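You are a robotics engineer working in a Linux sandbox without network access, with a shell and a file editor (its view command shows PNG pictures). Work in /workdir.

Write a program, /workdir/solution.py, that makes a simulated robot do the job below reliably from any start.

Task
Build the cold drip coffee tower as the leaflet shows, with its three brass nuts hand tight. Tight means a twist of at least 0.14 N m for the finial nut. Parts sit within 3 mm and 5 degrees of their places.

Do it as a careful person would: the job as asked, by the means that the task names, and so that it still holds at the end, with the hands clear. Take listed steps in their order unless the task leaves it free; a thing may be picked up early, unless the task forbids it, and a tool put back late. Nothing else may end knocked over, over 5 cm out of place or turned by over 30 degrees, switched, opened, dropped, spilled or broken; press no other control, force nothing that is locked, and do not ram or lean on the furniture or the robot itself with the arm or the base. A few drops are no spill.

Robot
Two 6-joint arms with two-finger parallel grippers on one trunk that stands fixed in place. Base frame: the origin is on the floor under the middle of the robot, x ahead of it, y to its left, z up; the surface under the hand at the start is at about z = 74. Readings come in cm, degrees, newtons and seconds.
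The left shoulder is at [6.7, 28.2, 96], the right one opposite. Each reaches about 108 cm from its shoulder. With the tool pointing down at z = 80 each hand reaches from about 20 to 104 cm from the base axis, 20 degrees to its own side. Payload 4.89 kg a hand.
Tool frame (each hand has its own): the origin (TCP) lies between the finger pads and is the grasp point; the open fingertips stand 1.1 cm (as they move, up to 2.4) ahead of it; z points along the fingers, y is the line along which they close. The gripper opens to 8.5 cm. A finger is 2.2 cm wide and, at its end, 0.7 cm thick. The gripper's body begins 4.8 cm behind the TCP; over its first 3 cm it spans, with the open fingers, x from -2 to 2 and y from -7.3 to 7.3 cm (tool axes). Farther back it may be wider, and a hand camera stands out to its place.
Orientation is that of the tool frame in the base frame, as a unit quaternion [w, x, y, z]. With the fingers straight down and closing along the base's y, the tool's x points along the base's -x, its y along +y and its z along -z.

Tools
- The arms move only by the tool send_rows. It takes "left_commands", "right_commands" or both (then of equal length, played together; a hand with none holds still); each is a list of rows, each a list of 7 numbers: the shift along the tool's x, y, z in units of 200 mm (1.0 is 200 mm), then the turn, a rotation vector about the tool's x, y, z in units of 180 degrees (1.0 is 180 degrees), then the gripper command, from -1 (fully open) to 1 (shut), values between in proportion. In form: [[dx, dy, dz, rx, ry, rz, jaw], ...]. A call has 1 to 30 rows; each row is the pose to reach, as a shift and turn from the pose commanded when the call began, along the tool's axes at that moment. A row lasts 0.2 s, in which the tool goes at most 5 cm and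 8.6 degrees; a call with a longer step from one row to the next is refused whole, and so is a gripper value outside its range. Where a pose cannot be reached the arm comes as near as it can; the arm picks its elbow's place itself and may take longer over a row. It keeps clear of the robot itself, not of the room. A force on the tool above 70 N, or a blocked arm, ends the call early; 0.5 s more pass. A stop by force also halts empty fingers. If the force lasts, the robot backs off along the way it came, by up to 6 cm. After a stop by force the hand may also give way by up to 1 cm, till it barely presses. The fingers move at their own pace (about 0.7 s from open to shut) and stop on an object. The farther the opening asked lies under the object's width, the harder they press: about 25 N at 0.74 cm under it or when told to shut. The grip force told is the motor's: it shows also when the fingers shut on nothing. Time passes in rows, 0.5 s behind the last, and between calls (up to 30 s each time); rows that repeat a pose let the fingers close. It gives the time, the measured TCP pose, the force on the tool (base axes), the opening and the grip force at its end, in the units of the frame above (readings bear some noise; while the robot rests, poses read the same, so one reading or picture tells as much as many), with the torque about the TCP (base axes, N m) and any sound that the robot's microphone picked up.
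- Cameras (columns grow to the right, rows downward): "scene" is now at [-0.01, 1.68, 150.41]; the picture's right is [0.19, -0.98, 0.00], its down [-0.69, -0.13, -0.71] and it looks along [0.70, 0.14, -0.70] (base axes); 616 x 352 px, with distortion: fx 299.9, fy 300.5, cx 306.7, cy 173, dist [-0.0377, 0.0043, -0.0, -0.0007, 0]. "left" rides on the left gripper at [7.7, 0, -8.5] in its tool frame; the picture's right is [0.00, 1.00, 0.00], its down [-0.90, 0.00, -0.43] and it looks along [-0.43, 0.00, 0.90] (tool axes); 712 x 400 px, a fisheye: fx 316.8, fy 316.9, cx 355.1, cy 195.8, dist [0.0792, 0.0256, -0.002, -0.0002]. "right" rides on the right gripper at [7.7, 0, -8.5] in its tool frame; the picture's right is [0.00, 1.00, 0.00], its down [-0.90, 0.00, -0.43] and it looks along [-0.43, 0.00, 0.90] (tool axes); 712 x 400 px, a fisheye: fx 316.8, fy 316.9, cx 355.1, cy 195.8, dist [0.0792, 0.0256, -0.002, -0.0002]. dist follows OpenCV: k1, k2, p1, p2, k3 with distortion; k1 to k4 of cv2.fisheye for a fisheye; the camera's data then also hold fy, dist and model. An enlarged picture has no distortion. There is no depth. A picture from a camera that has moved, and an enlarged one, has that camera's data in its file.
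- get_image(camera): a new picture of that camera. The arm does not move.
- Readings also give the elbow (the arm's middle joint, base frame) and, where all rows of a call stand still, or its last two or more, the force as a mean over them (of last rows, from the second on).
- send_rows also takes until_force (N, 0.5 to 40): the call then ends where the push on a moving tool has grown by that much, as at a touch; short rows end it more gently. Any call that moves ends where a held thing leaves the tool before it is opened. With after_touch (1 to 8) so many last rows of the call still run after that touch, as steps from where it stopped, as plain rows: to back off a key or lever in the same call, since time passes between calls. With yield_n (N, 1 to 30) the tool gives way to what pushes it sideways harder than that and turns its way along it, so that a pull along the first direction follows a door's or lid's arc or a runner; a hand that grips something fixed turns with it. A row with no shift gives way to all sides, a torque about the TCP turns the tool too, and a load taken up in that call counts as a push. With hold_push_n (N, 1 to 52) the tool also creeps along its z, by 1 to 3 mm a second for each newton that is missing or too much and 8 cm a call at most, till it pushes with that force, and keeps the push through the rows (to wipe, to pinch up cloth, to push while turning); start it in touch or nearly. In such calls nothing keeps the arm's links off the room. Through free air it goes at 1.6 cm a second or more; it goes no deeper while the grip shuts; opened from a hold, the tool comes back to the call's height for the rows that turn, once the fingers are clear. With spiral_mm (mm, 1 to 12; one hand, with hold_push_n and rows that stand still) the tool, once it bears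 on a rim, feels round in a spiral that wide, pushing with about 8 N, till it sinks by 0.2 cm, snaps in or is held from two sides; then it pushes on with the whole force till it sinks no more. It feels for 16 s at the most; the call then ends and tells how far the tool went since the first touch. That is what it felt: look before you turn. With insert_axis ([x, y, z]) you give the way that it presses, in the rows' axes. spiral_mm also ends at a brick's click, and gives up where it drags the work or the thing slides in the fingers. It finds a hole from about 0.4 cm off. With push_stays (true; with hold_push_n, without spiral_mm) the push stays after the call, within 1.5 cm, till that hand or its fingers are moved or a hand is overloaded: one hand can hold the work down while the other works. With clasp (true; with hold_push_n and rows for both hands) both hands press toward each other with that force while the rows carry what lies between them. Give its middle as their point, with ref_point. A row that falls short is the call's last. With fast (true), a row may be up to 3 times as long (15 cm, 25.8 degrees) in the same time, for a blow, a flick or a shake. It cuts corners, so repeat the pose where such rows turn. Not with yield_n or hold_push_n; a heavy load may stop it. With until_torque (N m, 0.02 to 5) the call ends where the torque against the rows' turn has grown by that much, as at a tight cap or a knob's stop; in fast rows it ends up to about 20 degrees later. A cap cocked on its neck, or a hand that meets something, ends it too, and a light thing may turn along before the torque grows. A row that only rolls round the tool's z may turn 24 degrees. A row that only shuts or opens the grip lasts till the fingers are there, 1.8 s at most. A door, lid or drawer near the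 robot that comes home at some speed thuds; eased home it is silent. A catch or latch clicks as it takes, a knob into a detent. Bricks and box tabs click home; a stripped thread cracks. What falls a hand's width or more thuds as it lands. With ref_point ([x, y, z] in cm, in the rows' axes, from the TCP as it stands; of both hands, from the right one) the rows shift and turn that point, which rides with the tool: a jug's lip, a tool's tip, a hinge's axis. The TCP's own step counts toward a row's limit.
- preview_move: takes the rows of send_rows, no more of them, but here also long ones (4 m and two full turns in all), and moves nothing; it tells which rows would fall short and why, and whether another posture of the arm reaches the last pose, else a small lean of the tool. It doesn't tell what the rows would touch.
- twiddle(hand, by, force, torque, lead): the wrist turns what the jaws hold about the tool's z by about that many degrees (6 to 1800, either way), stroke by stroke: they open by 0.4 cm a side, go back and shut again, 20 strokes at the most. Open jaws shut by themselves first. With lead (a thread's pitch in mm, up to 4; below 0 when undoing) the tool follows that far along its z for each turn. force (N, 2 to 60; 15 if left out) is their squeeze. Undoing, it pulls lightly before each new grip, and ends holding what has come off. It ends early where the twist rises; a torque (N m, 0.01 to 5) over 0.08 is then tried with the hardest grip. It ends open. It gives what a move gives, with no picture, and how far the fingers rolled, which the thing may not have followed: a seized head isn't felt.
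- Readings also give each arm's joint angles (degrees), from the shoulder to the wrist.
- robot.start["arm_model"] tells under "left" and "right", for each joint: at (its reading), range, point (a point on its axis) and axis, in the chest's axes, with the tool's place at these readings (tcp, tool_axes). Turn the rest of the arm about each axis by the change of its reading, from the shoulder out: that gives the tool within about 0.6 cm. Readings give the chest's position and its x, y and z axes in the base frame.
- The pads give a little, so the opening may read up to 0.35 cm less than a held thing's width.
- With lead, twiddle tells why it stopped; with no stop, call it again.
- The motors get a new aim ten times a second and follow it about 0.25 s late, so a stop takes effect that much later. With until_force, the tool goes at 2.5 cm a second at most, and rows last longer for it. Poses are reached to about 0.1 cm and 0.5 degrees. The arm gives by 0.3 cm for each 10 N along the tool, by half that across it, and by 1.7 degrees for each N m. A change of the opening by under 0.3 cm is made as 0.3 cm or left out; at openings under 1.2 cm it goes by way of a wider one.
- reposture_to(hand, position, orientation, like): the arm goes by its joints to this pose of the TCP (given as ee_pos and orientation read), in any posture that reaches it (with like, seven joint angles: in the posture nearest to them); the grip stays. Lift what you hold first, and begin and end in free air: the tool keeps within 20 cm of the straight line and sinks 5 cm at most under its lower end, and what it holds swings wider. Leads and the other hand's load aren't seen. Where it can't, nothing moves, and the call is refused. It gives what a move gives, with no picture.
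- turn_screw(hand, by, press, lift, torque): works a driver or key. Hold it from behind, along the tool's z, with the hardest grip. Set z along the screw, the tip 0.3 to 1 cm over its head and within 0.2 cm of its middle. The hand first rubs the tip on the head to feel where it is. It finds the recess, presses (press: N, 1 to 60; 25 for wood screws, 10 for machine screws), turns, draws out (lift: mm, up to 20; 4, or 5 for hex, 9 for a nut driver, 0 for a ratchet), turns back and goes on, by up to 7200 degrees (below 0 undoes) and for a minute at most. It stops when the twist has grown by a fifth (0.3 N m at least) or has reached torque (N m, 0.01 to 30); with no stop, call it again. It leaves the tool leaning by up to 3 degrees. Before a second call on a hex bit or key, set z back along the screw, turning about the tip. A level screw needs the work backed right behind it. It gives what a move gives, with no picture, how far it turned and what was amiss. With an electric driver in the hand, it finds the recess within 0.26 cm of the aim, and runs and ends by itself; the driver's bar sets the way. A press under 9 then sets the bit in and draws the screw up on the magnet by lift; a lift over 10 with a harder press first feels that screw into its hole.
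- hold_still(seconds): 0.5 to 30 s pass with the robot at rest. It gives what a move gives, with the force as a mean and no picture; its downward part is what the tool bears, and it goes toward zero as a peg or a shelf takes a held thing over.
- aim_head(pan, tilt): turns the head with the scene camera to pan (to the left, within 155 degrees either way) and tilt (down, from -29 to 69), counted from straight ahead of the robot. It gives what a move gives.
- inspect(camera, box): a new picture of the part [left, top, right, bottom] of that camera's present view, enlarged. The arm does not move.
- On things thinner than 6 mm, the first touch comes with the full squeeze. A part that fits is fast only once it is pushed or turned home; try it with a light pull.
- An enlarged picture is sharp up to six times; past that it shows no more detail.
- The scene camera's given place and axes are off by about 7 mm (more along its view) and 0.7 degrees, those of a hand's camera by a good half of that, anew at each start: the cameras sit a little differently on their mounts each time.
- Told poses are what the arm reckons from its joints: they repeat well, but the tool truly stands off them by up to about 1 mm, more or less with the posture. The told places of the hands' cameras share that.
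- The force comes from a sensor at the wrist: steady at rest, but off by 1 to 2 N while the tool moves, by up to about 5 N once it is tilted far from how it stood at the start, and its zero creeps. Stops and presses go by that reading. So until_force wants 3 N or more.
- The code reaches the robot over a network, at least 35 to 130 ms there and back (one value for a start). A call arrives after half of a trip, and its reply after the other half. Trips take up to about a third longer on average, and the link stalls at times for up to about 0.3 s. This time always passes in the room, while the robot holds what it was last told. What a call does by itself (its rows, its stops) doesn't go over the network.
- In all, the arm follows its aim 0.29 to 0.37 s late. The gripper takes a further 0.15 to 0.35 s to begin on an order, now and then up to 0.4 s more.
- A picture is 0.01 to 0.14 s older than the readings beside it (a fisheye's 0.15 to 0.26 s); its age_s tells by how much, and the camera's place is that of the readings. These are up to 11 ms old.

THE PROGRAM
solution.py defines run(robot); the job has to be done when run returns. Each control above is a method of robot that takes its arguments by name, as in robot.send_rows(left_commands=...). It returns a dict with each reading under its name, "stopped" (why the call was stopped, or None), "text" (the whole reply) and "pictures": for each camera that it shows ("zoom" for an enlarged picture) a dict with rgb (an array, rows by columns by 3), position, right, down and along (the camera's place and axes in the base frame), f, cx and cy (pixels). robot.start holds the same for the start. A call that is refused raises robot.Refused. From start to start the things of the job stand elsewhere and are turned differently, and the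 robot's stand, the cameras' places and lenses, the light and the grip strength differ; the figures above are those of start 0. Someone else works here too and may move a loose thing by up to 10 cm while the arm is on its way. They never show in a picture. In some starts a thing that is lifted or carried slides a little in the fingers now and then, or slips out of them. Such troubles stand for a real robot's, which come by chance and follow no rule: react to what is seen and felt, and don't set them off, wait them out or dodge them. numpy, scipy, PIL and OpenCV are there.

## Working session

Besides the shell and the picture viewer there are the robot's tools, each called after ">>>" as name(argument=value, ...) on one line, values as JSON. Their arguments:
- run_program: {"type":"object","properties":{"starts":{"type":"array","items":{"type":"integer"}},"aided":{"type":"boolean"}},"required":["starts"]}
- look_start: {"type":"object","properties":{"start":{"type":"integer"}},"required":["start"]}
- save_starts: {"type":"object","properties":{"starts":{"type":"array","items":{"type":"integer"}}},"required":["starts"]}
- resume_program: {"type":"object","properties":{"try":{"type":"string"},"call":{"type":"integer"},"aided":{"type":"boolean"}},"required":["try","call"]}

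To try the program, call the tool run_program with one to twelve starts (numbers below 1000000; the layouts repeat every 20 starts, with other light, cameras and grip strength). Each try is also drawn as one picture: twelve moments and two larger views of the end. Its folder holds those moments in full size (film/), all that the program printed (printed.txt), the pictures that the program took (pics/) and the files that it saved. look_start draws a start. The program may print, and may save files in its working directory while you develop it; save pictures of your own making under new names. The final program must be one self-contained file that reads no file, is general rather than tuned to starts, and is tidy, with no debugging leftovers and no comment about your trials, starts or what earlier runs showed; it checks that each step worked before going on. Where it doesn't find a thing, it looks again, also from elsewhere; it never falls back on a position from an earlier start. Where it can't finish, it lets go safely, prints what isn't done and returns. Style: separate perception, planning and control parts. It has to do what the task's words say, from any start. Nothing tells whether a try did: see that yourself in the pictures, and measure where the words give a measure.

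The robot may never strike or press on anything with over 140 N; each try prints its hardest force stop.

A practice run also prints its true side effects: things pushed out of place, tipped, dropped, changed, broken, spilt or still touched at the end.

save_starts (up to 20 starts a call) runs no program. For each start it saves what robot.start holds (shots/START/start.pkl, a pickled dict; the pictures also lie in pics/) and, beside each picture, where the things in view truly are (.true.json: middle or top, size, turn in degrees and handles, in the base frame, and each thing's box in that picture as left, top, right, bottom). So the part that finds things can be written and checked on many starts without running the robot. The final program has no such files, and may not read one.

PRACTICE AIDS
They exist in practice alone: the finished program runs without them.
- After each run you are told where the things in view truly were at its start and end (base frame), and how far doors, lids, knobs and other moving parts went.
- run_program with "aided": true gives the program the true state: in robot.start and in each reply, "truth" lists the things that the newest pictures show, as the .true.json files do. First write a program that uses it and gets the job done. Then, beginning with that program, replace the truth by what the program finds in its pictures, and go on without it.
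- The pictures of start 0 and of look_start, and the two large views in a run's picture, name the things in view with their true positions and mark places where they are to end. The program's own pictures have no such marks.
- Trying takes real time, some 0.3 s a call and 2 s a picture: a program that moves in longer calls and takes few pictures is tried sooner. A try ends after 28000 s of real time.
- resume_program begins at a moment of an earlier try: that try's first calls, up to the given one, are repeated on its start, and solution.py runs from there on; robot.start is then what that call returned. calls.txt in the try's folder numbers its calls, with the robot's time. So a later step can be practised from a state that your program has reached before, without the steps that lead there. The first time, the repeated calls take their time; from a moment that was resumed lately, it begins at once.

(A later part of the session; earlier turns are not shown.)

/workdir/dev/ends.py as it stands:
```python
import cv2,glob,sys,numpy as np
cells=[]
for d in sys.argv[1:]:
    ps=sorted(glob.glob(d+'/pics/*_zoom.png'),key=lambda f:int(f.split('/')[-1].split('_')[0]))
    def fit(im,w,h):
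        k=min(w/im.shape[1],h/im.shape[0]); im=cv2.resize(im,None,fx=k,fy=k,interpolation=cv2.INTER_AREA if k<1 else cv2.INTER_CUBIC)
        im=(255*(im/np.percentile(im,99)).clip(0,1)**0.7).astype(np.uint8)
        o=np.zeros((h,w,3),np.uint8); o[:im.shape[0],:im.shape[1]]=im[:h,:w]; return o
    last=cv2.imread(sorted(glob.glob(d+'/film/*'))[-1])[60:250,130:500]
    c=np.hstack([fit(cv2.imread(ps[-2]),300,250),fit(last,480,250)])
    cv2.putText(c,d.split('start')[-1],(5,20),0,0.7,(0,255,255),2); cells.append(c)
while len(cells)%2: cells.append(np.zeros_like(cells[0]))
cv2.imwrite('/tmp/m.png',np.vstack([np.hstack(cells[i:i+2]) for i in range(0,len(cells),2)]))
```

>>> run_program(starts=[113,115,117,118,119,121,122,130])

```text
start 113: the program ran to its end; ended at 1767 s after 672 calls; force stops 0; side effects: none; picture: runs/059_start113/film.png
truly, at the start (base frame, cm): tower foot middle [79.0, 24.2, 75.7], turned 101.0 degrees; long column middle [84.8, -3.6, 82.2], turned -82.0 degrees; studded column middle [78.8, -4.5, 81.2], turned -82.0 degrees; long column middle [85.5, -8.8, 82.2], turned -82.0 degrees; studded column middle [79.6, -9.6, 81.2], turned -82.0 degrees; long column middle [86.3, -13.9, 82.2], turned -82.0 degrees; studded column middle [80.3, -14.8, 81.2], turned -82.0 degrees; tower shelf middle [74.8, 43.1, 76.0], turned -83.0 degrees; tower shelf middle [92.6, 43.5, 76.0], turned -85.0 degrees; carafe middle [89.2, 62.0, 78.0], turned -75.0 degrees; carafe funnel middle [79.3, 57.1, 75.0], turned -17.0 degrees; filter holder middle [69.0, 62.7, 75.5], turned -178.0 degrees; filter disc middle [65.2, 29.8, 75.1], turned -151.0 degrees; amber grounds barrel middle [99.3, -9.7, 76.9], turned 167.0 degrees; drip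 spreader middle [76.9, -24.4, 74.8], turned 132.0 degrees; drip valve middle [104.9, 8.7, 75.7], turned 103.0 degrees
truly, at the end (base frame, cm): tower foot middle [72.2, 20.9, 75.7], turned 110.0 degrees; long column middle [77.9, 17.2, 83.2], turned -70.0 degrees; studded column middle [67.3, 19.1, 95.2], turned 20.0 degrees; long column middle [74.2, 27.3, 83.2], turned -160.0 degrees; studded column middle [77.9, 17.2, 95.2], turned -69.0 degrees; long column middle [67.2, 19.1, 83.2], turned -160.0 degrees; studded column middle [74.2, 27.3, 95.2], turned -69.0 degrees; tower shelf middle [71.7, 20.7, 88.4], turned 110.0 degrees; tower shelf middle [71.6, 20.7, 99.6], turned 110.0 degrees; carafe middle [73.2, 21.2, 80.0], turned -105.0 degrees; carafe funnel middle [73.2, 21.2, 84.1], turned -57.0 degrees; filter holder middle [73.1, 21.2, 89.0], turned 172.0 degrees; filter disc middle [73.1, 21.2, 90.5], turned -161.0 degrees; amber grounds barrel middle [73.1, 21.1, 92.7], turned -164.0 degrees; drip spreader middle [73.2, 21.2, 95.7], turned 172.0 degrees; drip valve middle [73.0, 21.2, 100.5], turned 54.0 degrees
Setback: the shelf slipped out of the fingers
The tower stands, with its three nuts tight.

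start 115: the program ran to its end; ended at 1909 s after 718 calls; force stops 0; side effects: none; picture: runs/059_start115/film.png
truly, at the start (base frame, cm): tower foot middle [86.7, 20.0, 75.7], turned -90.0 degrees; long column middle [90.0, -14.8, 82.2], turned -88.0 degrees; studded column middle [84.0, -14.9, 81.2], turned -88.0 degrees; long column middle [90.2, -19.9, 82.2], turned -88.0 degrees; studded column middle [84.2, -20.1, 81.2], turned -88.0 degrees; long column middle [90.3, -25.1, 82.2], turned -88.0 degrees; studded column middle [84.3, -25.3, 81.2], turned -88.0 degrees; tower shelf middle [73.8, 39.4, 76.0], turned 81.0 degrees; tower shelf middle [97.5, 37.0, 76.0], turned -89.0 degrees; carafe middle [92.3, 52.1, 78.0], turned -89.0 degrees; carafe funnel middle [89.2, 61.9, 75.0], turned 163.0 degrees; filter holder middle [70.7, 60.5, 75.5], turned -36.0 degrees; filter disc middle [73.4, -29.5, 75.1], turned -134.0 degrees; amber grounds barrel middle [103.6, -18.0, 76.9], turned -123.0 degrees; drip spreader middle [71.9, -15.7, 74.8], turned 114.0 degrees; drip valve middle [68.6, 8.2, 75.7], turned -143.0 degrees
truly, at the end (base frame, cm): tower foot middle [74.3, 8.0, 75.7], turned -96.0 degrees; long column middle [79.6, 7.5, 83.2], turned -97.0 degrees; studded column middle [69.7, 3.1, 95.2], turned -95.0 degrees; long column middle [70.8, 13.8, 83.2], turned -96.0 degrees; studded column middle [70.8, 13.8, 95.2], turned -97.0 degrees; long column middle [69.7, 3.1, 83.2], turned -96.0 degrees; studded column middle [79.5, 7.4, 95.2], turned -96.0 degrees; tower shelf middle [74.9, 8.0, 88.4], turned -96.0 degrees; tower shelf middle [74.9, 7.9, 99.6], turned -96.0 degrees; carafe middle [73.3, 8.2, 80.0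], turned -120.0 degrees; carafe funnel middle [73.2, 8.2, 84.1], turned 129.0 degrees; filter holder middle [73.3, 8.1, 89.0], turned -58.0 degrees; filter disc middle [73.3, 8.1, 90.5], turned -100.0 degrees; amber grounds barrel middle [73.4, 8.2, 92.7], turned -110.0 degrees; drip spreader middle [73.4, 8.2, 95.7], turned 137.0 degrees; drip valve middle [73.3, 8.1, 100.5], turned -128.0 degrees
Setback: the carafe slipped out of the fingers
Setback: the fingers didn't get hold of the filter holder
The tower stands, with its three nuts tight.

start 117: the program ran to its end; ended at 1831 s after 662 calls; force stops 0; side effects: none; picture: runs/059_start117/film.png
truly, at the start (base frame, cm): tower foot middle [82.6, 3.4, 75.7], turned -89.0 degrees; long column middle [87.2, -25.9, 82.2], turned -87.0 degrees; studded column middle [81.2, -26.2, 81.2], turned -87.0 degrees; long column middle [87.4, -31.1, 82.2], turned -87.0 degrees; studded column middle [81.4, -31.4, 81.2], turned -87.0 degrees; long column middle [87.6, -36.3, 82.2], turned -87.0 degrees; studded column middle [81.7, -36.6, 81.2], turned -87.0 degrees; tower shelf middle [68.1, 29.6, 75.7], turned 107.0 degrees; tower shelf middle [87.5, 23.7, 76.0], turned -94.0 degrees; carafe middle [94.7, 38.8, 78.0], turned 153.0 degrees; carafe funnel middle [82.9, 35.7, 75.0], turned -4.0 degrees; filter holder middle [71.7, 45.1, 75.5], turned -179.0 degrees; filter disc middle [82.7, -11.4, 75.1], turned -69.0 degrees; amber grounds barrel middle [104.7, -32.6, 76.9], turned -59.0 degrees; drip spreader middle [77.9, -46.0, 74.8], turned 67.0 degrees; drip valve middle [62.1, -12.6, 75.7], turned 101.0 degrees
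truly, at the end (base frame, cm): tower foot middle [74.7, 1.5, 75.7], turned -49.0 degrees; long column middle [78.7, 5.0, 83.2], turned -49.0 degrees; studded column middle [78.7, 4.9, 95.2], turned -49.0 degrees; long column middle [68.1, 3.0, 83.2], turned -48.0 degrees; studded column middle [68.1, 3.0, 95.2], turned -46.0 degrees; long column middle [75.0, -5.2, 83.2], turned -49.0 degrees; studded column middle [75.0, -5.2, 95.2], turned -48.0 degrees; tower shelf middle [75.1, 1.9, 99.6], turned -50.0 degrees; tower shelf middle [75.1, 1.9, 88.4], turned -50.0 degrees; carafe middle [73.9, 0.9, 80.0], turned 125.0 degrees; carafe funnel middle [73.9, 0.9, 84.1], turned -83.0 degrees; filter holder middle [74.0, 0.9, 89.0], turned 151.0 degrees; amber grounds barrel middle [74.0, 0.9, 92.7], turned -39.0 degrees; drip spreader middle [73.9, 0.9, 95.7], turned 98.0 degrees; drip valve middle [74.0, 0.9, 100.5], turned 121.0 degrees; water flask middle [73.9, 0.9, 105.1], turned 142.0 degrees
The tower stands, with its three nuts tight.

start 118: the program ran to its end; ended at 2029 s after 762 calls; force stops 0; side effects: none; picture: runs/059_start118/film.png
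truly, at the start (base frame, cm): tower foot middle [81.9, 3.0, 75.7], turned -89.0 degrees; long column middle [80.8, -21.8, 82.2], turned -72.0 degrees; studded column middle [75.1, -23.6, 81.2], turned -72.0 degrees; long column middle [82.4, -26.7, 82.2], turned -72.0 degrees; studded column middle [76.7, -28.6, 81.2], turned -72.0 degrees; long column middle [84.0, -31.7, 82.2], turned -72.0 degrees; studded column middle [78.3, -33.5, 81.2], turned -72.0 degrees; tower shelf middle [70.3, 23.2, 76.0], turned -89.0 degrees; tower shelf middle [86.5, 19.4, 76.0], turned 178.0 degrees; carafe middle [88.9, 49.6, 78.0], turned 114.0 degrees; carafe funnel middle [72.6, 45.9, 75.0], turned -57.0 degrees; filter holder middle [83.0, 35.1, 75.5], turned -68.0 degrees; filter disc middle [87.7, -12.1, 75.1], turned -31.0 degrees; amber grounds barrel middle [98.0, -4.8, 76.9], turned 110.0 degrees; drip spreader middle [96.7, -30.2, 74.8], turned 80.0 degrees; drip valve middle [67.4, -9.3, 75.7], turned -57.0 degrees
truly, at the end (base frame, cm): tower foot middle [73.3, -4.1, 75.7], turned -99.0 degrees; long column middle [70.1, 1.9, 83.2], turned -8.0 degrees; studded column middle [70.1, 1.9, 95.2], turned -7.0 degrees; long column middle [68.4, -8.7, 83.2], turned 82.0 degrees; studded column middle [68.4, -8.7, 95.2], turned 83.0 degrees; long column middle [78.5, -4.9, 83.2], turned -7.0 degrees; studded column middle [78.5, -4.9, 95.2], turned -6.0 degrees; tower shelf middle [73.9, -4.1, 88.4], turned -99.0 degrees; tower shelf middle [73.9, -4.2, 99.6], turned -99.0 degrees; carafe middle [72.4, -3.9, 80.0], turned 72.0 degrees; carafe funnel middle [72.3, -3.9, 84.1], turned -96.0 degrees; filter holder middle [72.3, -3.9, 89.0], turned -78.0 degrees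; filter disc middle [72.3, -3.9, 90.5], turned 51.0 degrees; amber grounds barrel middle [72.3, -3.9, 92.7], turned 153.0 degrees; drip spreader middle [72.2, -4.0, 95.7], turned 100.0 degrees; drip valve middle [72.3, -3.9, 100.5], turned -88.0 degrees
Setback: the barrel slipped out of the fingers
Setback: no arm found a way to fit the barrel
The tower stands, with its three nuts tight.

start 119: the program ran to its end; ended at 2094 s after 747 calls; force stops 0; side effects: none; picture: runs/059_start119/film.png
truly, at the start (base frame, cm): tower foot middle [89.6, 9.8, 75.7], turned 6.0 degrees; long column middle [86.0, -18.8, 82.2], turned -90.0 degrees; studded column middle [80.0, -18.8, 81.2], turned -90.0 degrees; long column middle [86.0, -24.0, 82.2], turned -90.0 degrees; studded column middle [80.0, -24.0, 81.2], turned -90.0 degrees; long column middle [86.0, -29.2, 82.2], turned -90.0 degrees; studded column middle [80.0, -29.2, 81.2], turned -90.0 degrees; tower shelf middle [67.4, 29.8, 76.0], turned 100.0 degrees; tower shelf middle [90.8, 32.5, 76.0], turned 106.0 degrees; carafe middle [94.2, 49.8, 78.0], turned -33.0 degrees; carafe funnel middle [71.4, 55.1, 75.0], turned 1.0 degrees; filter holder middle [80.8, 57.0, 75.5], turned -62.0 degrees; filter disc middle [79.7, -9.2, 75.1], turned 133.0 degrees; amber grounds barrel middle [79.6, -37.8, 76.9], turned -145.0 degrees; drip spreader middle [66.2, -27.1, 74.8], turned 52.0 degrees; drip valve middle [95.1, -13.5, 75.7], turned 84.0 degrees
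truly, at the end (base frame, cm): tower foot middle [74.1, 4.0, 75.7], turned -16.0 degrees; long column middle [78.1, -1.4, 83.2], turned 162.0 degrees; studded column middle [67.8, 1.6, 95.2], turned 161.0 degrees; long column middle [67.8, 1.6, 83.2], turned 161.0 degrees; studded column middle [78.1, -1.4, 95.2], turned 162.0 degrees; long column middle [75.6, 9.1, 83.2], turned -16.0 degrees; studded column middle [75.6, 9.1, 95.2], turned -15.0 degrees; tower shelf middle [74.3, 4.6, 88.4], turned -16.0 degrees; tower shelf middle [74.3, 4.6, 99.6], turned -16.0 degrees; carafe middle [73.9, 3.1, 80.0], turned -57.0 degrees; carafe funnel middle [73.8, 3.0, 84.1], turned -34.0 degrees; filter holder middle [73.8, 3.1, 89.0], turned -128.0 degrees; filter disc middle [73.9, 3.1, 90.5], turned 107.0 degrees; amber grounds barrel middle [73.9, 3.1, 92.7], turned -81.0 degrees; drip spreader middle [73.9, 3.1, 95.7], turned 79.0 degrees; drip valve middle [73.9, 3.1, 100.5], turned 88.0 degrees
Setback: the shelf slipped out of the fingers
Setback: the fingers didn't get hold of the shelf
The tower stands, with its three nuts tight.

start 121: the program ran to its end; ended at 1944 s after 702 calls; force stops 0; side effects: none; picture: runs/059_start121/film.png
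truly, at the start (base frame, cm): tower foot middle [80.5, 7.8, 75.7], turned 5.0 degrees; long column middle [88.1, -27.9, 82.2], turned -74.0 degrees; studded column middle [82.4, -29.6, 81.2], turned -74.0 degrees; long column middle [89.6, -32.9, 82.2], turned -74.0 degrees; studded column middle [83.8, -34.6, 81.2], turned -74.0 degrees; long column middle [91.1, -37.9, 82.2], turned -74.0 degrees; studded column middle [85.3, -39.6, 81.2], turned -74.0 degrees; tower shelf middle [73.8, 28.0, 76.0], turned 86.0 degrees; tower shelf middle [93.2, 26.2, 76.0], turned -93.0 degrees; carafe middle [86.5, 52.5, 78.0], turned 9.0 degrees; carafe funnel middle [77.0, 47.4, 75.0], turned -25.0 degrees; filter holder middle [88.7, 40.2, 75.5], turned 80.0 degrees; filter disc middle [65.8, 9.0, 75.1], turned -90.0 degrees; amber grounds barrel middle [86.7, -14.8, 76.9], turned 121.0 degrees; drip spreader middle [68.7, -38.2, 74.8], turned -71.0 degrees; drip valve middle [69.1, -10.6, 75.7], turned -46.0 degrees
truly, at the end (base frame, cm): tower foot middle [72.1, 1.5, 75.7], turned 1.0 degrees; long column middle [72.0, 6.8, 83.2], turned 1.0 degrees; studded column middle [72.0, 6.8, 95.2], turned 3.0 degrees; long column middle [66.8, -2.7, 83.2], turned -1.0 degrees; studded column middle [77.5, -2.5, 95.2], turned 1.0 degrees; long column middle [77.5, -2.5, 83.2], turned 0.0 degrees; studded column middle [66.8, -2.7, 95.2], turned 0.0 degrees; tower shelf middle [72.1, 2.1, 88.4], turned 1.0 degrees; tower shelf middle [72.1, 2.1, 99.6], turned 1.0 degrees; carafe middle [72.1, 0.5, 80.0], turned -30.0 degrees; carafe funnel middle [72.1, 0.5, 84.1], turned -64.0 degrees; filter holder middle [72.1, 0.5, 89.0], turned 42.0 degrees; filter disc middle [72.0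, 0.6, 90.5], turned -84.0 degrees; amber grounds barrel middle [72.1, 0.5, 92.7], turned 132.0 degrees; drip spreader middle [72.1, 0.6, 95.7], turned -40.0 degrees; drip valve middle [72.1, 0.5, 100.5], turned -75.0 degrees
Setback: the fingers didn't get hold of the filter disc
The tower stands, with its three nuts tight.

start 122: the program ran to its end; ended at 1713 s after 629 calls; force stops 0; side effects: none; picture: runs/059_start122/film.png
truly, at the start (base frame, cm): tower foot middle [80.5, 8.4, 75.7], turned -80.0 degrees; long column middle [90.4, -26.6, 82.2], turned -59.0 degrees; studded column middle [85.3, -29.8, 81.2], turned -59.0 degrees; long column middle [93.1, -31.1, 82.2], turned -59.0 degrees; studded column middle [88.0, -34.2, 81.2], turned -59.0 degrees; long column middle [95.8, -35.5, 82.2], turned -59.0 degrees; studded column middle [90.7, -38.6, 81.2], turned -59.0 degrees; tower shelf middle [75.2, 29.6, 76.0], turned -91.0 degrees; tower shelf middle [92.3, 28.6, 76.0], turned -109.0 degrees; carafe middle [98.1, 43.3, 78.0], turned -86.0 degrees; carafe funnel middle [83.9, 48.1, 75.0], turned 169.0 degrees; filter holder middle [66.1, 47.8, 75.5], turned -121.0 degrees; filter disc middle [74.0, -10.8, 75.1], turned -87.0 degrees; amber grounds barrel middle [86.8, -6.9, 76.9], turned -107.0 degrees; drip spreader middle [63.7, -13.8, 74.8], turned -24.0 degrees; drip valve middle [66.3, -5.0, 75.7], turned -44.0 degrees
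truly, at the end (base frame, cm): tower foot middle [74.0, 6.2, 75.7], turned -105.0 degrees; long column middle [68.7, 2.0, 83.2], turned 74.0 degrees; studded column middle [71.4, 12.4, 95.2], turned -14.0 degrees; long column middle [71.4, 12.4, 83.2], turned 76.0 degrees; studded column middle [79.1, 4.8, 95.2], turned -12.0 degrees; long column middle [79.1, 4.8, 83.2], turned -103.0 degrees; studded column middle [68.7, 2.0, 95.2], turned 74.0 degrees; tower shelf middle [74.6, 6.0, 99.6], turned -105.0 degrees; tower shelf middle [74.6, 6.0, 88.4], turned -105.0 degrees; carafe middle [73.1, 6.4, 80.0], turned -120.0 degrees; carafe funnel middle [73.1, 6.4, 84.1], turned 152.0 degrees; filter holder middle [73.0, 6.4, 89.0], turned -160.0 degrees; filter disc middle [73.0, 6.5, 90.5], turned -71.0 degrees; amber grounds barrel middle [73.0, 6.5, 92.7], turned -92.0 degrees; drip spreader middle [72.9, 6.5, 95.7], turned -9.0 degrees; drip valve middle [73.1, 6.4, 100.5], turned -29.0 degrees
Setback: the shelf slipped out of the fingers
The tower stands, with its three nuts tight.

start 130: the program ran to its end; ended at 2409 s after 878 calls; force stops 0; side effects: none; picture: runs/059_start130/film.png
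truly, at the start (base frame, cm): tower foot middle [100.1, 3.3, 75.7], turned 64.0 degrees; long column middle [87.1, -32.3, 82.2], turned -109.0 degrees; studded column middle [81.4, -30.4, 81.2], turned -109.0 degrees; long column middle [85.4, -37.2, 82.2], turned -109.0 degrees; studded column middle [79.8, -35.3, 81.2], turned -109.0 degrees; long column middle [83.8, -42.1, 82.2], turned -109.0 degrees; studded column middle [78.1, -40.2, 81.2], turned -109.0 degrees; tower shelf middle [69.8, 20.8, 76.0], turned -180.0 degrees; tower shelf middle [91.0, 23.0, 76.0], turned -90.0 degrees; carafe middle [88.2, 36.6, 78.0], turned -25.0 degrees; carafe funnel middle [71.4, 40.4, 75.0], turned -99.0 degrees; filter holder middle [86.3, 50.1, 75.5], turned 65.0 degrees; filter disc middle [66.4, -41.4, 75.1], turned -98.0 degrees; amber grounds barrel middle [110.8, -18.3, 76.9], turned -120.0 degrees; drip spreader middle [70.8, -13.2, 74.8], turned -53.0 degrees; drip valve middle [91.3, -20.5, 75.7], turned 88.0 degrees
truly, at the end (base frame, cm): tower foot middle [74.9, 1.5, 75.7], turned 95.0 degrees; long column middle [69.6, 1.1, 83.2], turned -175.0 degrees; studded column middle [69.6, 1.1, 95.2], turned -174.0 degrees; long column middle [79.5, -3.5, 83.2], turned -84.0 degrees; studded column middle [78.4, 7.3, 95.2], turned -176.0 degrees; long column middle [78.5, 7.3, 83.2], turned 4.0 degrees; studded column middle [79.5, -3.4, 95.2], turned 6.0 degrees; tower shelf middle [74.3, 1.4, 88.4], turned 95.0 degrees; tower shelf middle [74.3, 1.5, 99.6], turned 95.0 degrees; carafe middle [75.8, 1.6, 80.0], turned -59.0 degrees; carafe funnel middle [75.7, 1.6, 84.1], turned -135.0 degrees; filter holder middle [75.8, 1.6, 89.0], turned 51.0 degrees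; filter disc middle [75.9, 1.5, 90.5], turned -53.0 degrees; amber grounds barrel middle [75.9, 1.6, 92.7], turned -15.0 degrees; drip spreader middle [75.8, 1.6, 95.7], turned -102.0 degrees; drip valve middle [75.9, 1.7, 100.5], turned 86.0 degrees
Setback: the water glass slipped out of the fingers
Setback: the studded column slipped out of the fingers
Setback: the valve slipped out of the fingers
Setback: the valve lies otherwise than it seemed
The tower stands, with its three nuts tight.
```

```bash
cd /workdir; python dev/ends.py runs/059_*; md5sum solution.py
```

```text
db0e5664e55b94e4deeb374de8d56178  solution.py
```

View /tmp/m.png

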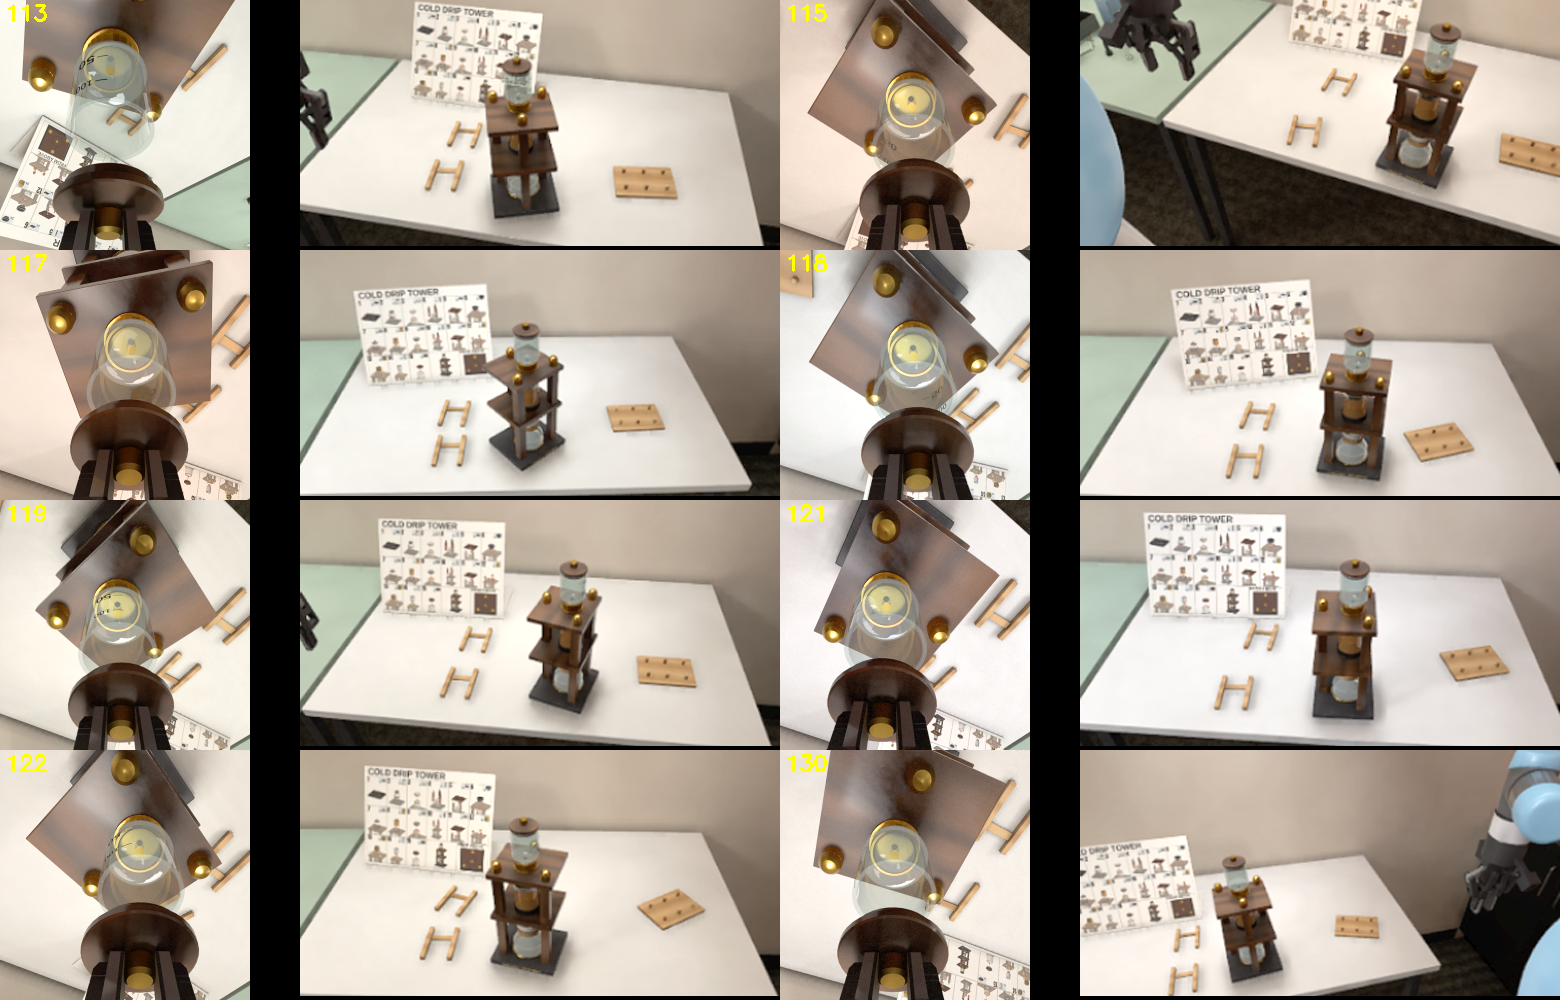

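>>> run_program(starts=[123,124,125,126,127,128,129,134])

```text
start 123: the program ran to its end; ended at 1866 s after 706 calls; force stops 0; side effects: none; picture: runs/060_start123/film.png
truly, at the start (base frame, cm): tower foot middle [82.5, 0.0, 75.7], turned -78.0 degrees; long column middle [79.7, -21.5, 82.2], turned -87.0 degrees; studded column middle [73.7, -21.8, 81.2], turned -87.0 degrees; long column middle [80.0, -26.7, 82.2], turned -87.0 degrees; studded column middle [74.0, -27.0, 81.2], turned -87.0 degrees; long column middle [80.3, -31.9, 82.2], turned -87.0 degrees; studded column middle [74.3, -32.2, 81.2], turned -87.0 degrees; tower shelf middle [69.6, 24.9, 76.0], turned -92.0 degrees; tower shelf middle [96.0, 28.4, 75.9], turned 97.0 degrees; carafe middle [86.7, 48.2, 78.0], turned 21.0 degrees; carafe funnel middle [75.2, 41.2, 75.0], turned -117.0 degrees; filter holder middle [65.5, 44.2, 75.5], turned 96.0 degrees; filter disc middle [64.2, 8.9, 75.1], turned -95.0 degrees; amber grounds barrel middle [78.8, -49.5, 76.9], turned 171.0 degrees; drip spreader middle [64.6, -30.0, 74.8], turned -113.0 degrees; drip valve middle [67.7, -13.1, 75.7], turned -156.0 degrees
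truly, at the end (base frame, cm): tower foot middle [75.4, 0.2, 75.7], turned -54.0 degrees; long column middle [79.6, 3.3, 83.2], turned -54.0 degrees; studded column middle [79.6, 3.3, 95.2], turned -54.0 degrees; long column middle [68.9, 2.1, 83.2], turned -54.0 degrees; studded column middle [68.9, 2.1, 95.2], turned -55.0 degrees; long column middle [75.2, -6.6, 83.2], turned -56.0 degrees; studded column middle [75.2, -6.6, 95.2], turned -55.0 degrees; tower shelf middle [75.8, 0.5, 99.6], turned -54.0 degrees; tower shelf middle [75.8, 0.5, 88.4], turned -54.0 degrees; carafe middle [74.6, -0.4, 80.0], turned -13.0 degrees; carafe funnel middle [74.6, -0.4, 84.1], turned -151.0 degrees; filter holder middle [74.5, -0.4, 89.0], turned 53.0 degrees; filter disc middle [74.6, -0.3, 90.5], turned -109.0 degrees; amber grounds barrel middle [74.5, -0.3, 92.7], turned -143.0 degrees; drip spreader middle [74.5, -0.3, 95.7], turned -87.0 degrees; drip valve middle [74.6, -0.4, 100.5], turned -130.0 degrees
The tower stands, with its three nuts tight.

start 124: the program ran to its end; ended at 1970 s after 724 calls; force stops 0; side effects: none; picture: runs/060_start124/film.png
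truly, at the start (base frame, cm): tower foot middle [80.5, 22.9, 75.7], turned -107.0 degrees; long column middle [81.5, -7.2, 82.2], turned -84.0 degrees; studded column middle [75.5, -7.9, 81.2], turned -84.0 degrees; long column middle [82.1, -12.4, 82.2], turned -84.0 degrees; studded column middle [76.1, -13.0, 81.2], turned -84.0 degrees; long column middle [82.7, -17.5, 82.2], turned -84.0 degrees; studded column middle [76.7, -18.2, 81.2], turned -84.0 degrees; tower shelf middle [73.9, 45.5, 76.0], turned -88.0 degrees; tower shelf middle [91.9, 46.0, 76.0], turned -5.0 degrees; carafe middle [87.3, 64.4, 78.0], turned -9.0 degrees; carafe funnel middle [68.1, 69.3, 75.0], turned 62.0 degrees; filter holder middle [67.1, 57.9, 75.5], turned -91.0 degrees; filter disc middle [65.7, -22.1, 75.1], turned -8.0 degrees; amber grounds barrel middle [97.6, 23.4, 76.9], turned -15.0 degrees; drip spreader middle [64.2, -8.3, 74.8], turned -95.0 degrees; drip valve middle [63.8, 30.6, 75.7], turned -110.0 degrees
truly, at the end (base frame, cm): tower foot middle [70.3, 15.0, 75.7], turned -107.0 degrees; long column middle [75.4, 13.4, 83.2], turned -105.0 degrees; studded column middle [75.3, 13.4, 95.2], turned -14.0 degrees; long column middle [64.8, 11.0, 83.2], turned -109.0 degrees; studded column middle [64.8, 10.9, 95.2], turned -110.0 degrees; long column middle [67.9, 21.3, 83.2], turned -17.0 degrees; studded column middle [67.9, 21.3, 95.2], turned -16.0 degrees; tower shelf middle [70.9, 14.8, 88.4], turned -107.0 degrees; tower shelf middle [70.9, 14.7, 99.6], turned -107.0 degrees; carafe middle [69.4, 15.2, 80.0], turned -36.0 degrees; carafe funnel middle [69.4, 15.1, 84.1], turned 5.0 degrees; filter holder middle [69.3, 15.3, 89.0], turned -139.0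 degrees; filter disc middle [69.3, 15.2, 90.5], turned 25.0 degrees; amber grounds barrel middle [69.3, 15.3, 92.7], turned -23.0 degrees; drip spreader middle [69.2, 15.3, 95.7], turned -82.0 degrees; drip valve middle [69.4, 15.1, 100.5], turned -117.0 degrees
The tower stands, with its three nuts tight.

start 125: the program ran to its end; ended at 1854 s after 672 calls; force stops 0; side effects: none; picture: runs/060_start125/film.png
truly, at the start (base frame, cm): tower foot middle [85.5, 10.2, 75.7], turned -1.0 degrees; long column middle [81.8, -20.6, 82.2], turned -103.0 degrees; studded column middle [75.9, -19.2, 81.2], turned -103.0 degrees; long column middle [80.6, -25.6, 82.2], turned -103.0 degrees; studded column middle [74.7, -24.3, 81.2], turned -103.0 degrees; long column middle [79.4, -30.7, 82.2], turned -103.0 degrees; studded column middle [73.5, -29.3, 81.2], turned -103.0 degrees; tower shelf middle [75.6, 38.8, 76.0], turned -3.0 degrees; tower shelf middle [93.8, 37.5, 75.9], turned 178.0 degrees; carafe middle [79.7, 52.9, 78.0], turned 66.0 degrees; carafe funnel middle [61.8, 46.4, 75.0], turned 7.0 degrees; filter holder middle [60.9, 35.7, 75.5], turned 7.0 degrees; filter disc middle [70.3, 27.6, 75.1], turned 85.0 degrees; amber grounds barrel middle [92.7, -15.3, 76.9], turned -158.0 degrees; drip spreader middle [66.2, -23.5, 74.8], turned 0.0 degrees; drip valve middle [69.8, -2.4, 75.7], turned 180.0 degrees
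truly, at the end (base frame, cm): tower foot middle [73.6, 8.8, 75.7], turned -27.0 degrees; long column middle [76.5, 2.7, 83.2], turned 153.0 degrees; studded column middle [66.9, 7.7, 95.2], turned 154.0 degrees; long column middle [66.9, 7.6, 83.2], turned 153.0 degrees; studded column middle [76.5, 2.7, 95.2], turned 156.0 degrees; long column middle [76.0, 13.5, 83.2], turned -27.0 degrees; studded column middle [76.0, 13.5, 95.2], turned -26.0 degrees; tower shelf middle [73.9, 9.4, 88.4], turned -27.0 degrees; tower shelf middle [73.9, 9.3, 99.6], turned -28.0 degrees; carafe middle [73.2, 7.9, 80.0], turned 29.0 degrees; carafe funnel middle [73.2, 7.9, 84.1], turned -28.0 degrees; filter holder middle [73.2, 8.0, 89.0], turned 0.0 degrees; filter disc middle [73.2, 7.9, 90.5], turned 63.0 degrees; amber grounds barrel middle [73.2, 8.0, 92.7], turned -135.0 degrees; drip spreader middle [73.1, 7.9, 95.7], turned 32.0 degrees; drip valve middle [73.2, 8.0, 100.5], turned 151.0 degrees
Setback: the nut slipped out of the fingers
The tower stands, with its three nuts tight.

start 126: the program ran to its end; ended at 2104 s after 760 calls; force stops 0; side effects: none; picture: runs/060_start126/film.png
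truly, at the start (base frame, cm): tower foot middle [88.7, 5.2, 75.7], turned -94.0 degrees; long column middle [84.8, -13.5, 82.2], turned -51.0 degrees; studded column middle [80.1, -17.3, 81.2], turned -51.0 degrees; long column middle [88.0, -17.6, 82.2], turned -51.0 degrees; studded column middle [83.3, -21.3, 81.2], turned -51.0 degrees; long column middle [91.2, -21.6, 82.2], turned -51.0 degrees; studded column middle [86.6, -25.4, 81.2], turned -51.0 degrees; tower shelf middle [68.0, 31.8, 76.0], turned -172.0 degrees; tower shelf middle [94.3, 32.7, 76.0], turned 63.0 degrees; carafe middle [90.3, 55.0, 78.0], turned -10.0 degrees; carafe funnel middle [80.5, 43.9, 75.0], turned -102.0 degrees; filter holder middle [68.4, 51.0, 75.5], turned -72.0 degrees; filter disc middle [99.8, -8.7, 75.1], turned -84.0 degrees; amber grounds barrel middle [67.7, -37.4, 76.9], turned 165.0 degrees; drip spreader middle [77.3, -34.8, 74.8], turned -159.0 degrees; drip valve middle [73.8, 7.4, 75.7], turned -155.0 degrees
truly, at the end (base frame, cm): tower foot middle [75.5, 5.2, 75.7], turned -46.0 degrees; long column middle [76.2, -1.5, 83.2], turned -46.0 degrees; studded column middle [79.3, 8.9, 95.2], turned -44.0 degrees; long column middle [68.8, 6.3, 83.2], turned -44.0 degrees; studded column middle [68.8, 6.3, 95.2], turned -44.0 degrees; long column middle [79.3, 8.9, 83.2], turned -45.0 degrees; studded column middle [76.2, -1.5, 95.2], turned -44.0 degrees; tower shelf middle [75.9, 5.7, 99.6], turned -47.0 degrees; tower shelf middle [75.9, 5.7, 88.4], turned -46.0 degrees; carafe middle [74.7, 4.5, 80.0], turned -46.0 degrees; carafe funnel middle [74.7, 4.5, 84.1], turned -132.0 degrees; filter holder middle [74.7, 4.6, 89.0], turned -109.0 degrees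; filter disc middle [74.7, 4.6, 90.5], turned -101.0 degrees; amber grounds barrel middle [74.7, 4.6, 92.7], turned -162.0 degrees; drip spreader middle [74.7, 4.6, 95.7], turned -126.0 degrees; drip valve middle [74.8, 4.5, 100.5], turned -148.0 degrees
Setback: the water glass slipped out of the fingers
The tower stands, with its three nuts tight.

start 127: the program ran to its end; ended at 1871 s after 679 calls; force stops 0; side effects: none; picture: runs/060_start127/film.png
truly, at the start (base frame, cm): tower foot middle [83.5, 16.5, 75.7], turned -89.0 degrees; long column middle [82.5, -13.1, 82.2], turned -82.0 degrees; studded column middle [76.6, -13.9, 81.2], turned -82.0 degrees; long column middle [83.2, -18.3, 82.2], turned -82.0 degrees; studded column middle [77.3, -19.1, 81.2], turned -82.0 degrees; long column middle [83.9, -23.4, 82.2], turned -82.0 degrees; studded column middle [78.0, -24.2, 81.2], turned -82.0 degrees; tower shelf middle [72.4, 43.4, 76.0], turned -85.0 degrees; tower shelf middle [93.5, 39.5, 76.0], turned 72.0 degrees; carafe middle [99.6, 58.5, 78.0], turned 7.0 degrees; carafe funnel middle [86.5, 54.1, 75.0], turned 77.0 degrees; filter holder middle [67.6, 57.0, 75.5], turned -79.0 degrees; filter disc middle [69.0, -17.3, 75.1], turned -14.0 degrees; amber grounds barrel middle [70.0, -1.3, 76.9], turned 55.0 degrees; drip spreader middle [93.0, -23.9, 74.8], turned -21.0 degrees; drip valve middle [100.6, 3.2, 75.7], turned 35.0 degrees
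truly, at the end (base frame, cm): tower foot middle [73.4, 11.0, 75.7], turned -105.0 degrees; long column middle [78.5, 9.7, 83.2], turned -105.0 degrees; studded column middle [70.9, 17.3, 95.2], turned -103.0 degrees; long column middle [70.9, 17.3, 83.2], turned 76.0 degrees; studded column middle [78.5, 9.6, 95.2], turned -105.0 degrees; long column middle [68.1, 6.9, 83.2], turned 76.0 degrees; studded column middle [68.1, 6.9, 95.2], turned 77.0 degrees; tower shelf middle [74.0, 10.9, 88.4], turned -105.0 degrees; tower shelf middle [74.0, 10.9, 99.6], turned -105.0 degrees; carafe middle [72.6, 11.2, 80.0], turned -18.0 degrees; carafe funnel middle [72.5, 11.2, 84.1], turned 42.0 degrees; filter holder middle [72.5, 11.3, 89.0], turned -124.0 degrees; filter disc middle [72.5, 11.3, 90.5], turned 12.0 degrees; amber grounds barrel middle [72.5, 11.3, 92.7], turned -11.0 degrees; drip spreader middle [72.5, 11.3, 95.7], turned -6.0 degrees; drip valve middle [72.5, 11.2, 100.5], turned 149.0 degrees
Setback: the valve lies otherwise than it seemed
Setback: the valve lies otherwise than it seemed
Setback: the fingers didn't get hold of the lid
The tower stands, with its three nuts tight.

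start 128: the program ran to its end; ended at 2125 s after 776 calls; force stops 0; side effects: none; picture: runs/060_start128/film.png
truly, at the start (base frame, cm): tower foot middle [87.7, 3.8, 75.7], turned -90.0 degrees; long column middle [85.6, -27.2, 82.2], turned -87.0 degrees; studded column middle [79.6, -27.5, 81.2], turned -87.0 degrees; long column middle [85.9, -32.4, 82.2], turned -87.0 degrees; studded column middle [79.9, -32.7, 81.2], turned -87.0 degrees; long column middle [86.2, -37.5, 82.2], turned -87.0 degrees; studded column middle [80.3, -37.9, 81.2], turned -87.0 degrees; tower shelf middle [67.0, 31.6, 75.5], turned -97.0 degrees; tower shelf middle [85.2, 24.0, 76.0], turned -160.0 degrees; carafe middle [90.4, 41.2, 78.0], turned 25.0 degrees; carafe funnel middle [79.4, 39.5, 75.0], turned 145.0 degrees; filter holder middle [63.7, 46.0, 75.5], turned 104.0 degrees; filter disc middle [65.9, 3.6, 75.1], turned -168.0 degrees; amber grounds barrel middle [73.3, -45.4, 76.9], turned -82.0 degrees; drip spreader middle [104.9, -8.0, 74.8], turned 1.0 degrees; drip valve middle [68.5, -32.1, 75.7], turned 109.0 degrees
truly, at the end (base frame, cm): tower foot middle [75.6, -7.4, 75.7], turned -98.0 degrees; long column middle [72.3, -1.5, 83.2], turned -8.0 degrees; studded column middle [80.9, -8.1, 95.2], turned -5.0 degrees; long column middle [70.9, -12.2, 83.2], turned 82.0 degrees; studded column middle [70.9, -12.2, 95.2], turned 84.0 degrees; long column middle [80.8, -8.1, 83.2], turned -8.0 degrees; studded column middle [72.3, -1.5, 95.2], turned -7.0 degrees; tower shelf middle [76.2, -7.5, 99.6], turned -98.0 degrees; tower shelf middle [76.2, -7.4, 88.4], turned -98.0 degrees; carafe middle [74.7, -7.3, 80.0],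 turned -13.0 degrees; carafe funnel middle [74.7, -7.2, 84.1], turned 107.0 degrees; filter holder middle [74.6, -7.3, 89.0], turned 76.0 degrees; filter disc middle [74.6, -7.3, 90.5], turned 174.0 degrees; amber grounds barrel middle [74.7, -7.2, 92.7], turned -60.0 degrees; drip spreader middle [74.7, -7.3, 95.7], turned 51.0 degrees; drip valve middle [74.7, -7.3, 100.5], turned 102.0 degrees
The tower stands, with its three nuts tight.

start 129: the program ran to its end; ended at 1915 s after 710 calls; force stops 0; side effects: none; picture: runs/060_start129/film.png
truly, at the start (base frame, cm): tower foot middle [86.7, 18.9, 75.7], turned -88.0 degrees; long column middle [83.7, -13.6, 82.2], turned -82.0 degrees; studded column middle [77.7, -14.4, 81.2], turned -82.0 degrees; long column middle [84.3, -18.8, 82.2], turned -82.0 degrees; studded column middle [78.4, -19.6, 81.2], turned -82.0 degrees; long column middle [85.0, -23.9, 82.2], turned -82.0 degrees; studded column middle [79.1, -24.7, 81.2], turned -82.0 degrees; tower shelf middle [69.3, 38.4, 76.0], turned 170.0 degrees; tower shelf middle [87.9, 38.9, 76.0], turned -90.0 degrees; carafe middle [85.3, 56.9, 78.0], turned -32.0 degrees; carafe funnel middle [95.4, 51.8, 75.0], turned -76.0 degrees; filter holder middle [70.0, 57.3, 75.5], turned -178.0 degrees; filter disc middle [68.8, 7.0, 75.1], turned 171.0 degrees; amber grounds barrel middle [94.7, -5.8, 76.9], turned 56.0 degrees; drip spreader middle [65.2, -25.3, 74.8], turned -1.0 degrees; drip valve middle [81.1, -3.3, 75.7], turned 180.0 degrees
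truly, at the end (base frame, cm): tower foot middle [74.6, 11.8, 75.7], turned -107.0 degrees; long column middle [72.3, 18.2, 83.2], turned -106.0 degrees; studded column middle [72.3, 18.2, 95.2], turned -106.0 degrees; long column middle [79.6, 10.2, 83.2], turned -107.0 degrees; studded column middle [79.6, 10.2, 95.2], turned -107.0 degrees; long column middle [69.1, 7.9, 83.2], turned 72.0 degrees; studded column middle [69.1, 8.0, 95.2], turned 72.0 degrees; tower shelf middle [75.1, 11.6, 99.6], turned -108.0 degrees; tower shelf middle [75.2, 11.6, 88.4], turned -107.0 degrees; carafe middle [73.7, 12.1, 80.0], turned -70.0 degrees; carafe funnel middle [73.6, 12.1, 84.1], turned -123.0 degrees; filter holder middle [73.7, 12.1, 89.0], turned 135.0 degrees; filter disc middle [73.7, 12.1, 90.5], turned 173.0 degrees; amber grounds barrel middle [73.7, 12.1, 92.7], turned 79.0 degrees; drip spreader middle [73.7, 12.2, 95.7], turned 21.0 degrees; drip valve middle [73.6, 12.1, 100.5], turned -168.0 degrees
The tower stands, with its three nuts tight.

start 134: the program ran to its end; ended at 1841 s after 656 calls; force stops 0; side effects: none; picture: runs/060_start134/film.png
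truly, at the start (base frame, cm): tower foot middle [78.4, 20.0, 75.7], turned -91.0 degrees; long column middle [81.3, -9.4, 82.2], turned -72.0 degrees; studded column middle [75.6, -11.3, 81.2], turned -72.0 degrees; long column middle [82.9, -14.4, 82.2], turned -72.0 degrees; studded column middle [77.2, -16.3, 81.2], turned -72.0 degrees; long column middle [84.5, -19.3, 82.2], turned -72.0 degrees; studded column middle [78.8, -21.2, 81.2], turned -72.0 degrees; tower shelf middle [70.0, 37.0, 76.0], turned -90.0 degrees; tower shelf middle [87.8, 38.0, 76.0], turned -88.0 degrees; carafe middle [77.6, 53.8, 78.0], turned -94.0 degrees; carafe funnel middle [65.3, 51.8, 75.0], turned 117.0 degrees; filter holder middle [92.7, 53.2, 75.5], turned 127.0 degrees; filter disc middle [94.5, -17.9, 75.1], turned -9.0 degrees; amber grounds barrel middle [65.8, 5.9, 76.9], turned -40.0 degrees; drip spreader middle [90.4, -30.5, 74.8], turned 153.0 degrees; drip valve middle [95.9, 15.2, 75.7], turned -68.0 degrees
truly, at the end (base frame, cm): tower foot middle [71.7, 15.4, 75.7], turned -100.0 degrees; long column middle [76.9, 14.5, 83.2], turned -9.0 degrees; studded column middle [76.9, 14.5, 95.2], turned -8.0 degrees; long column middle [68.5, 21.3, 83.2], turned -10.0 degrees; studded column middle [68.6, 21.3, 95.2], turned -9.0 degrees; long column middle [66.7, 10.7, 83.2], turned 79.0 degrees; studded column middle [66.8, 10.7, 95.2], turned 79.0 degrees; tower shelf middle [72.3, 15.2, 99.6], turned -100.0 degrees; tower shelf middle [72.2, 15.3, 88.4], turned -100.0 degrees; carafe middle [70.7, 15.5, 80.0], turned -124.0 degrees; carafe funnel middle [70.7, 15.5, 84.1], turned 87.0 degrees; filter holder middle [70.7, 15.5, 89.0], turned 96.0 degrees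; filter disc middle [70.7, 15.6, 90.5], turned 25.0 degrees; amber grounds barrel middle [70.7, 15.6, 92.7], turned -29.0 degrees; drip spreader middle [70.7, 15.5, 95.7], turned -168.0 degrees; drip valve middle [70.7, 15.4, 100.5], turned 21.0 degrees
The tower stands, with its three nuts tight.
```

```bash
cd /workdir; md5sum solution.py runs/059_*/solution.py runs/060_*/solution.py | cut -c1-32 | sort | uniq -c; python dev/ends.py runs/060_*; for r in runs/059_* runs/060_*; do echo "$r slips=$(grep -c 'slipped' $r/printed.txt) missed=$(grep -c 'get hold' $r/printed.txt) other=$(grep 'Setback' $r/printed.txt | grep -vc 'slipped\|get hold') notdone=$(grep -c 'Not done\|Stopped\|well enough' $r/printed.txt)"; done; awk 'length>120' solution.py | wc -l; grep -n -i "debug\|pickle\|open(\|truth\|trial\|TODO" solution.py; sed -n 1,24p solution.py
```

```text
     17 db0e5664e55b94e4deeb374de8d56178
runs/059_start113 slips=1 missed=0 other=0 notdone=0
runs/059_start115 slips=1 missed=1 other=0 notdone=0
runs/059_start117 slips=0 missed=0 other=0 notdone=0
runs/059_start118 slips=1 missed=0 other=1 notdone=0
runs/059_start119 slips=1 missed=1 other=0 notdone=0
runs/059_start121 slips=0 missed=1 other=0 notdone=0
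runs/059_start122 slips=1 missed=0 other=0 notdone=0
runs/059_start130 slips=3 missed=0 other=1 notdone=0
runs/060_start123 slips=0 missed=0 other=0 notdone=0
runs/060_start124 slips=0 missed=0 other=0 notdone=0
runs/060_start125 slips=1 missed=0 other=0 notdone=0
runs/060_start126 slips=1 missed=0 other=0 notdone=0
runs/060_start127 slips=0 missed=1 other=2 notdone=0
runs/060_start128 slips=0 missed=0 other=0 notdone=0
runs/060_start129 slips=0 missed=0 other=0 notdone=0
runs/060_start134 slips=0 missed=0 other=0 notdone=0
0
710:        def misses(trial):
711:            pairs = zip(scene(trial), matches)
"""Builds the cold drip coffee tower in the order of its leaflet.

Parts of this file: geometry, part models, perception, planning, control, the job.
Lengths are in cm, angles in degrees, and a pose is a 4 x 4 matrix in the base frame.
"""
import copy
import itertools
import math
from collections import Counter
from dataclasses import dataclass, replace
from functools import cached_property

import cv2
import numpy as np
from scipy.integrate import cumulative_trapezoid
from scipy.ndimage import gaussian_filter, map_coordinates
from scipy.optimize import linear_sum_assignment
from scipy.spatial.transform import Rotation

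# ======================================================================================
# Geometry
# ======================================================================================

HANDS = ("left", "right")
```

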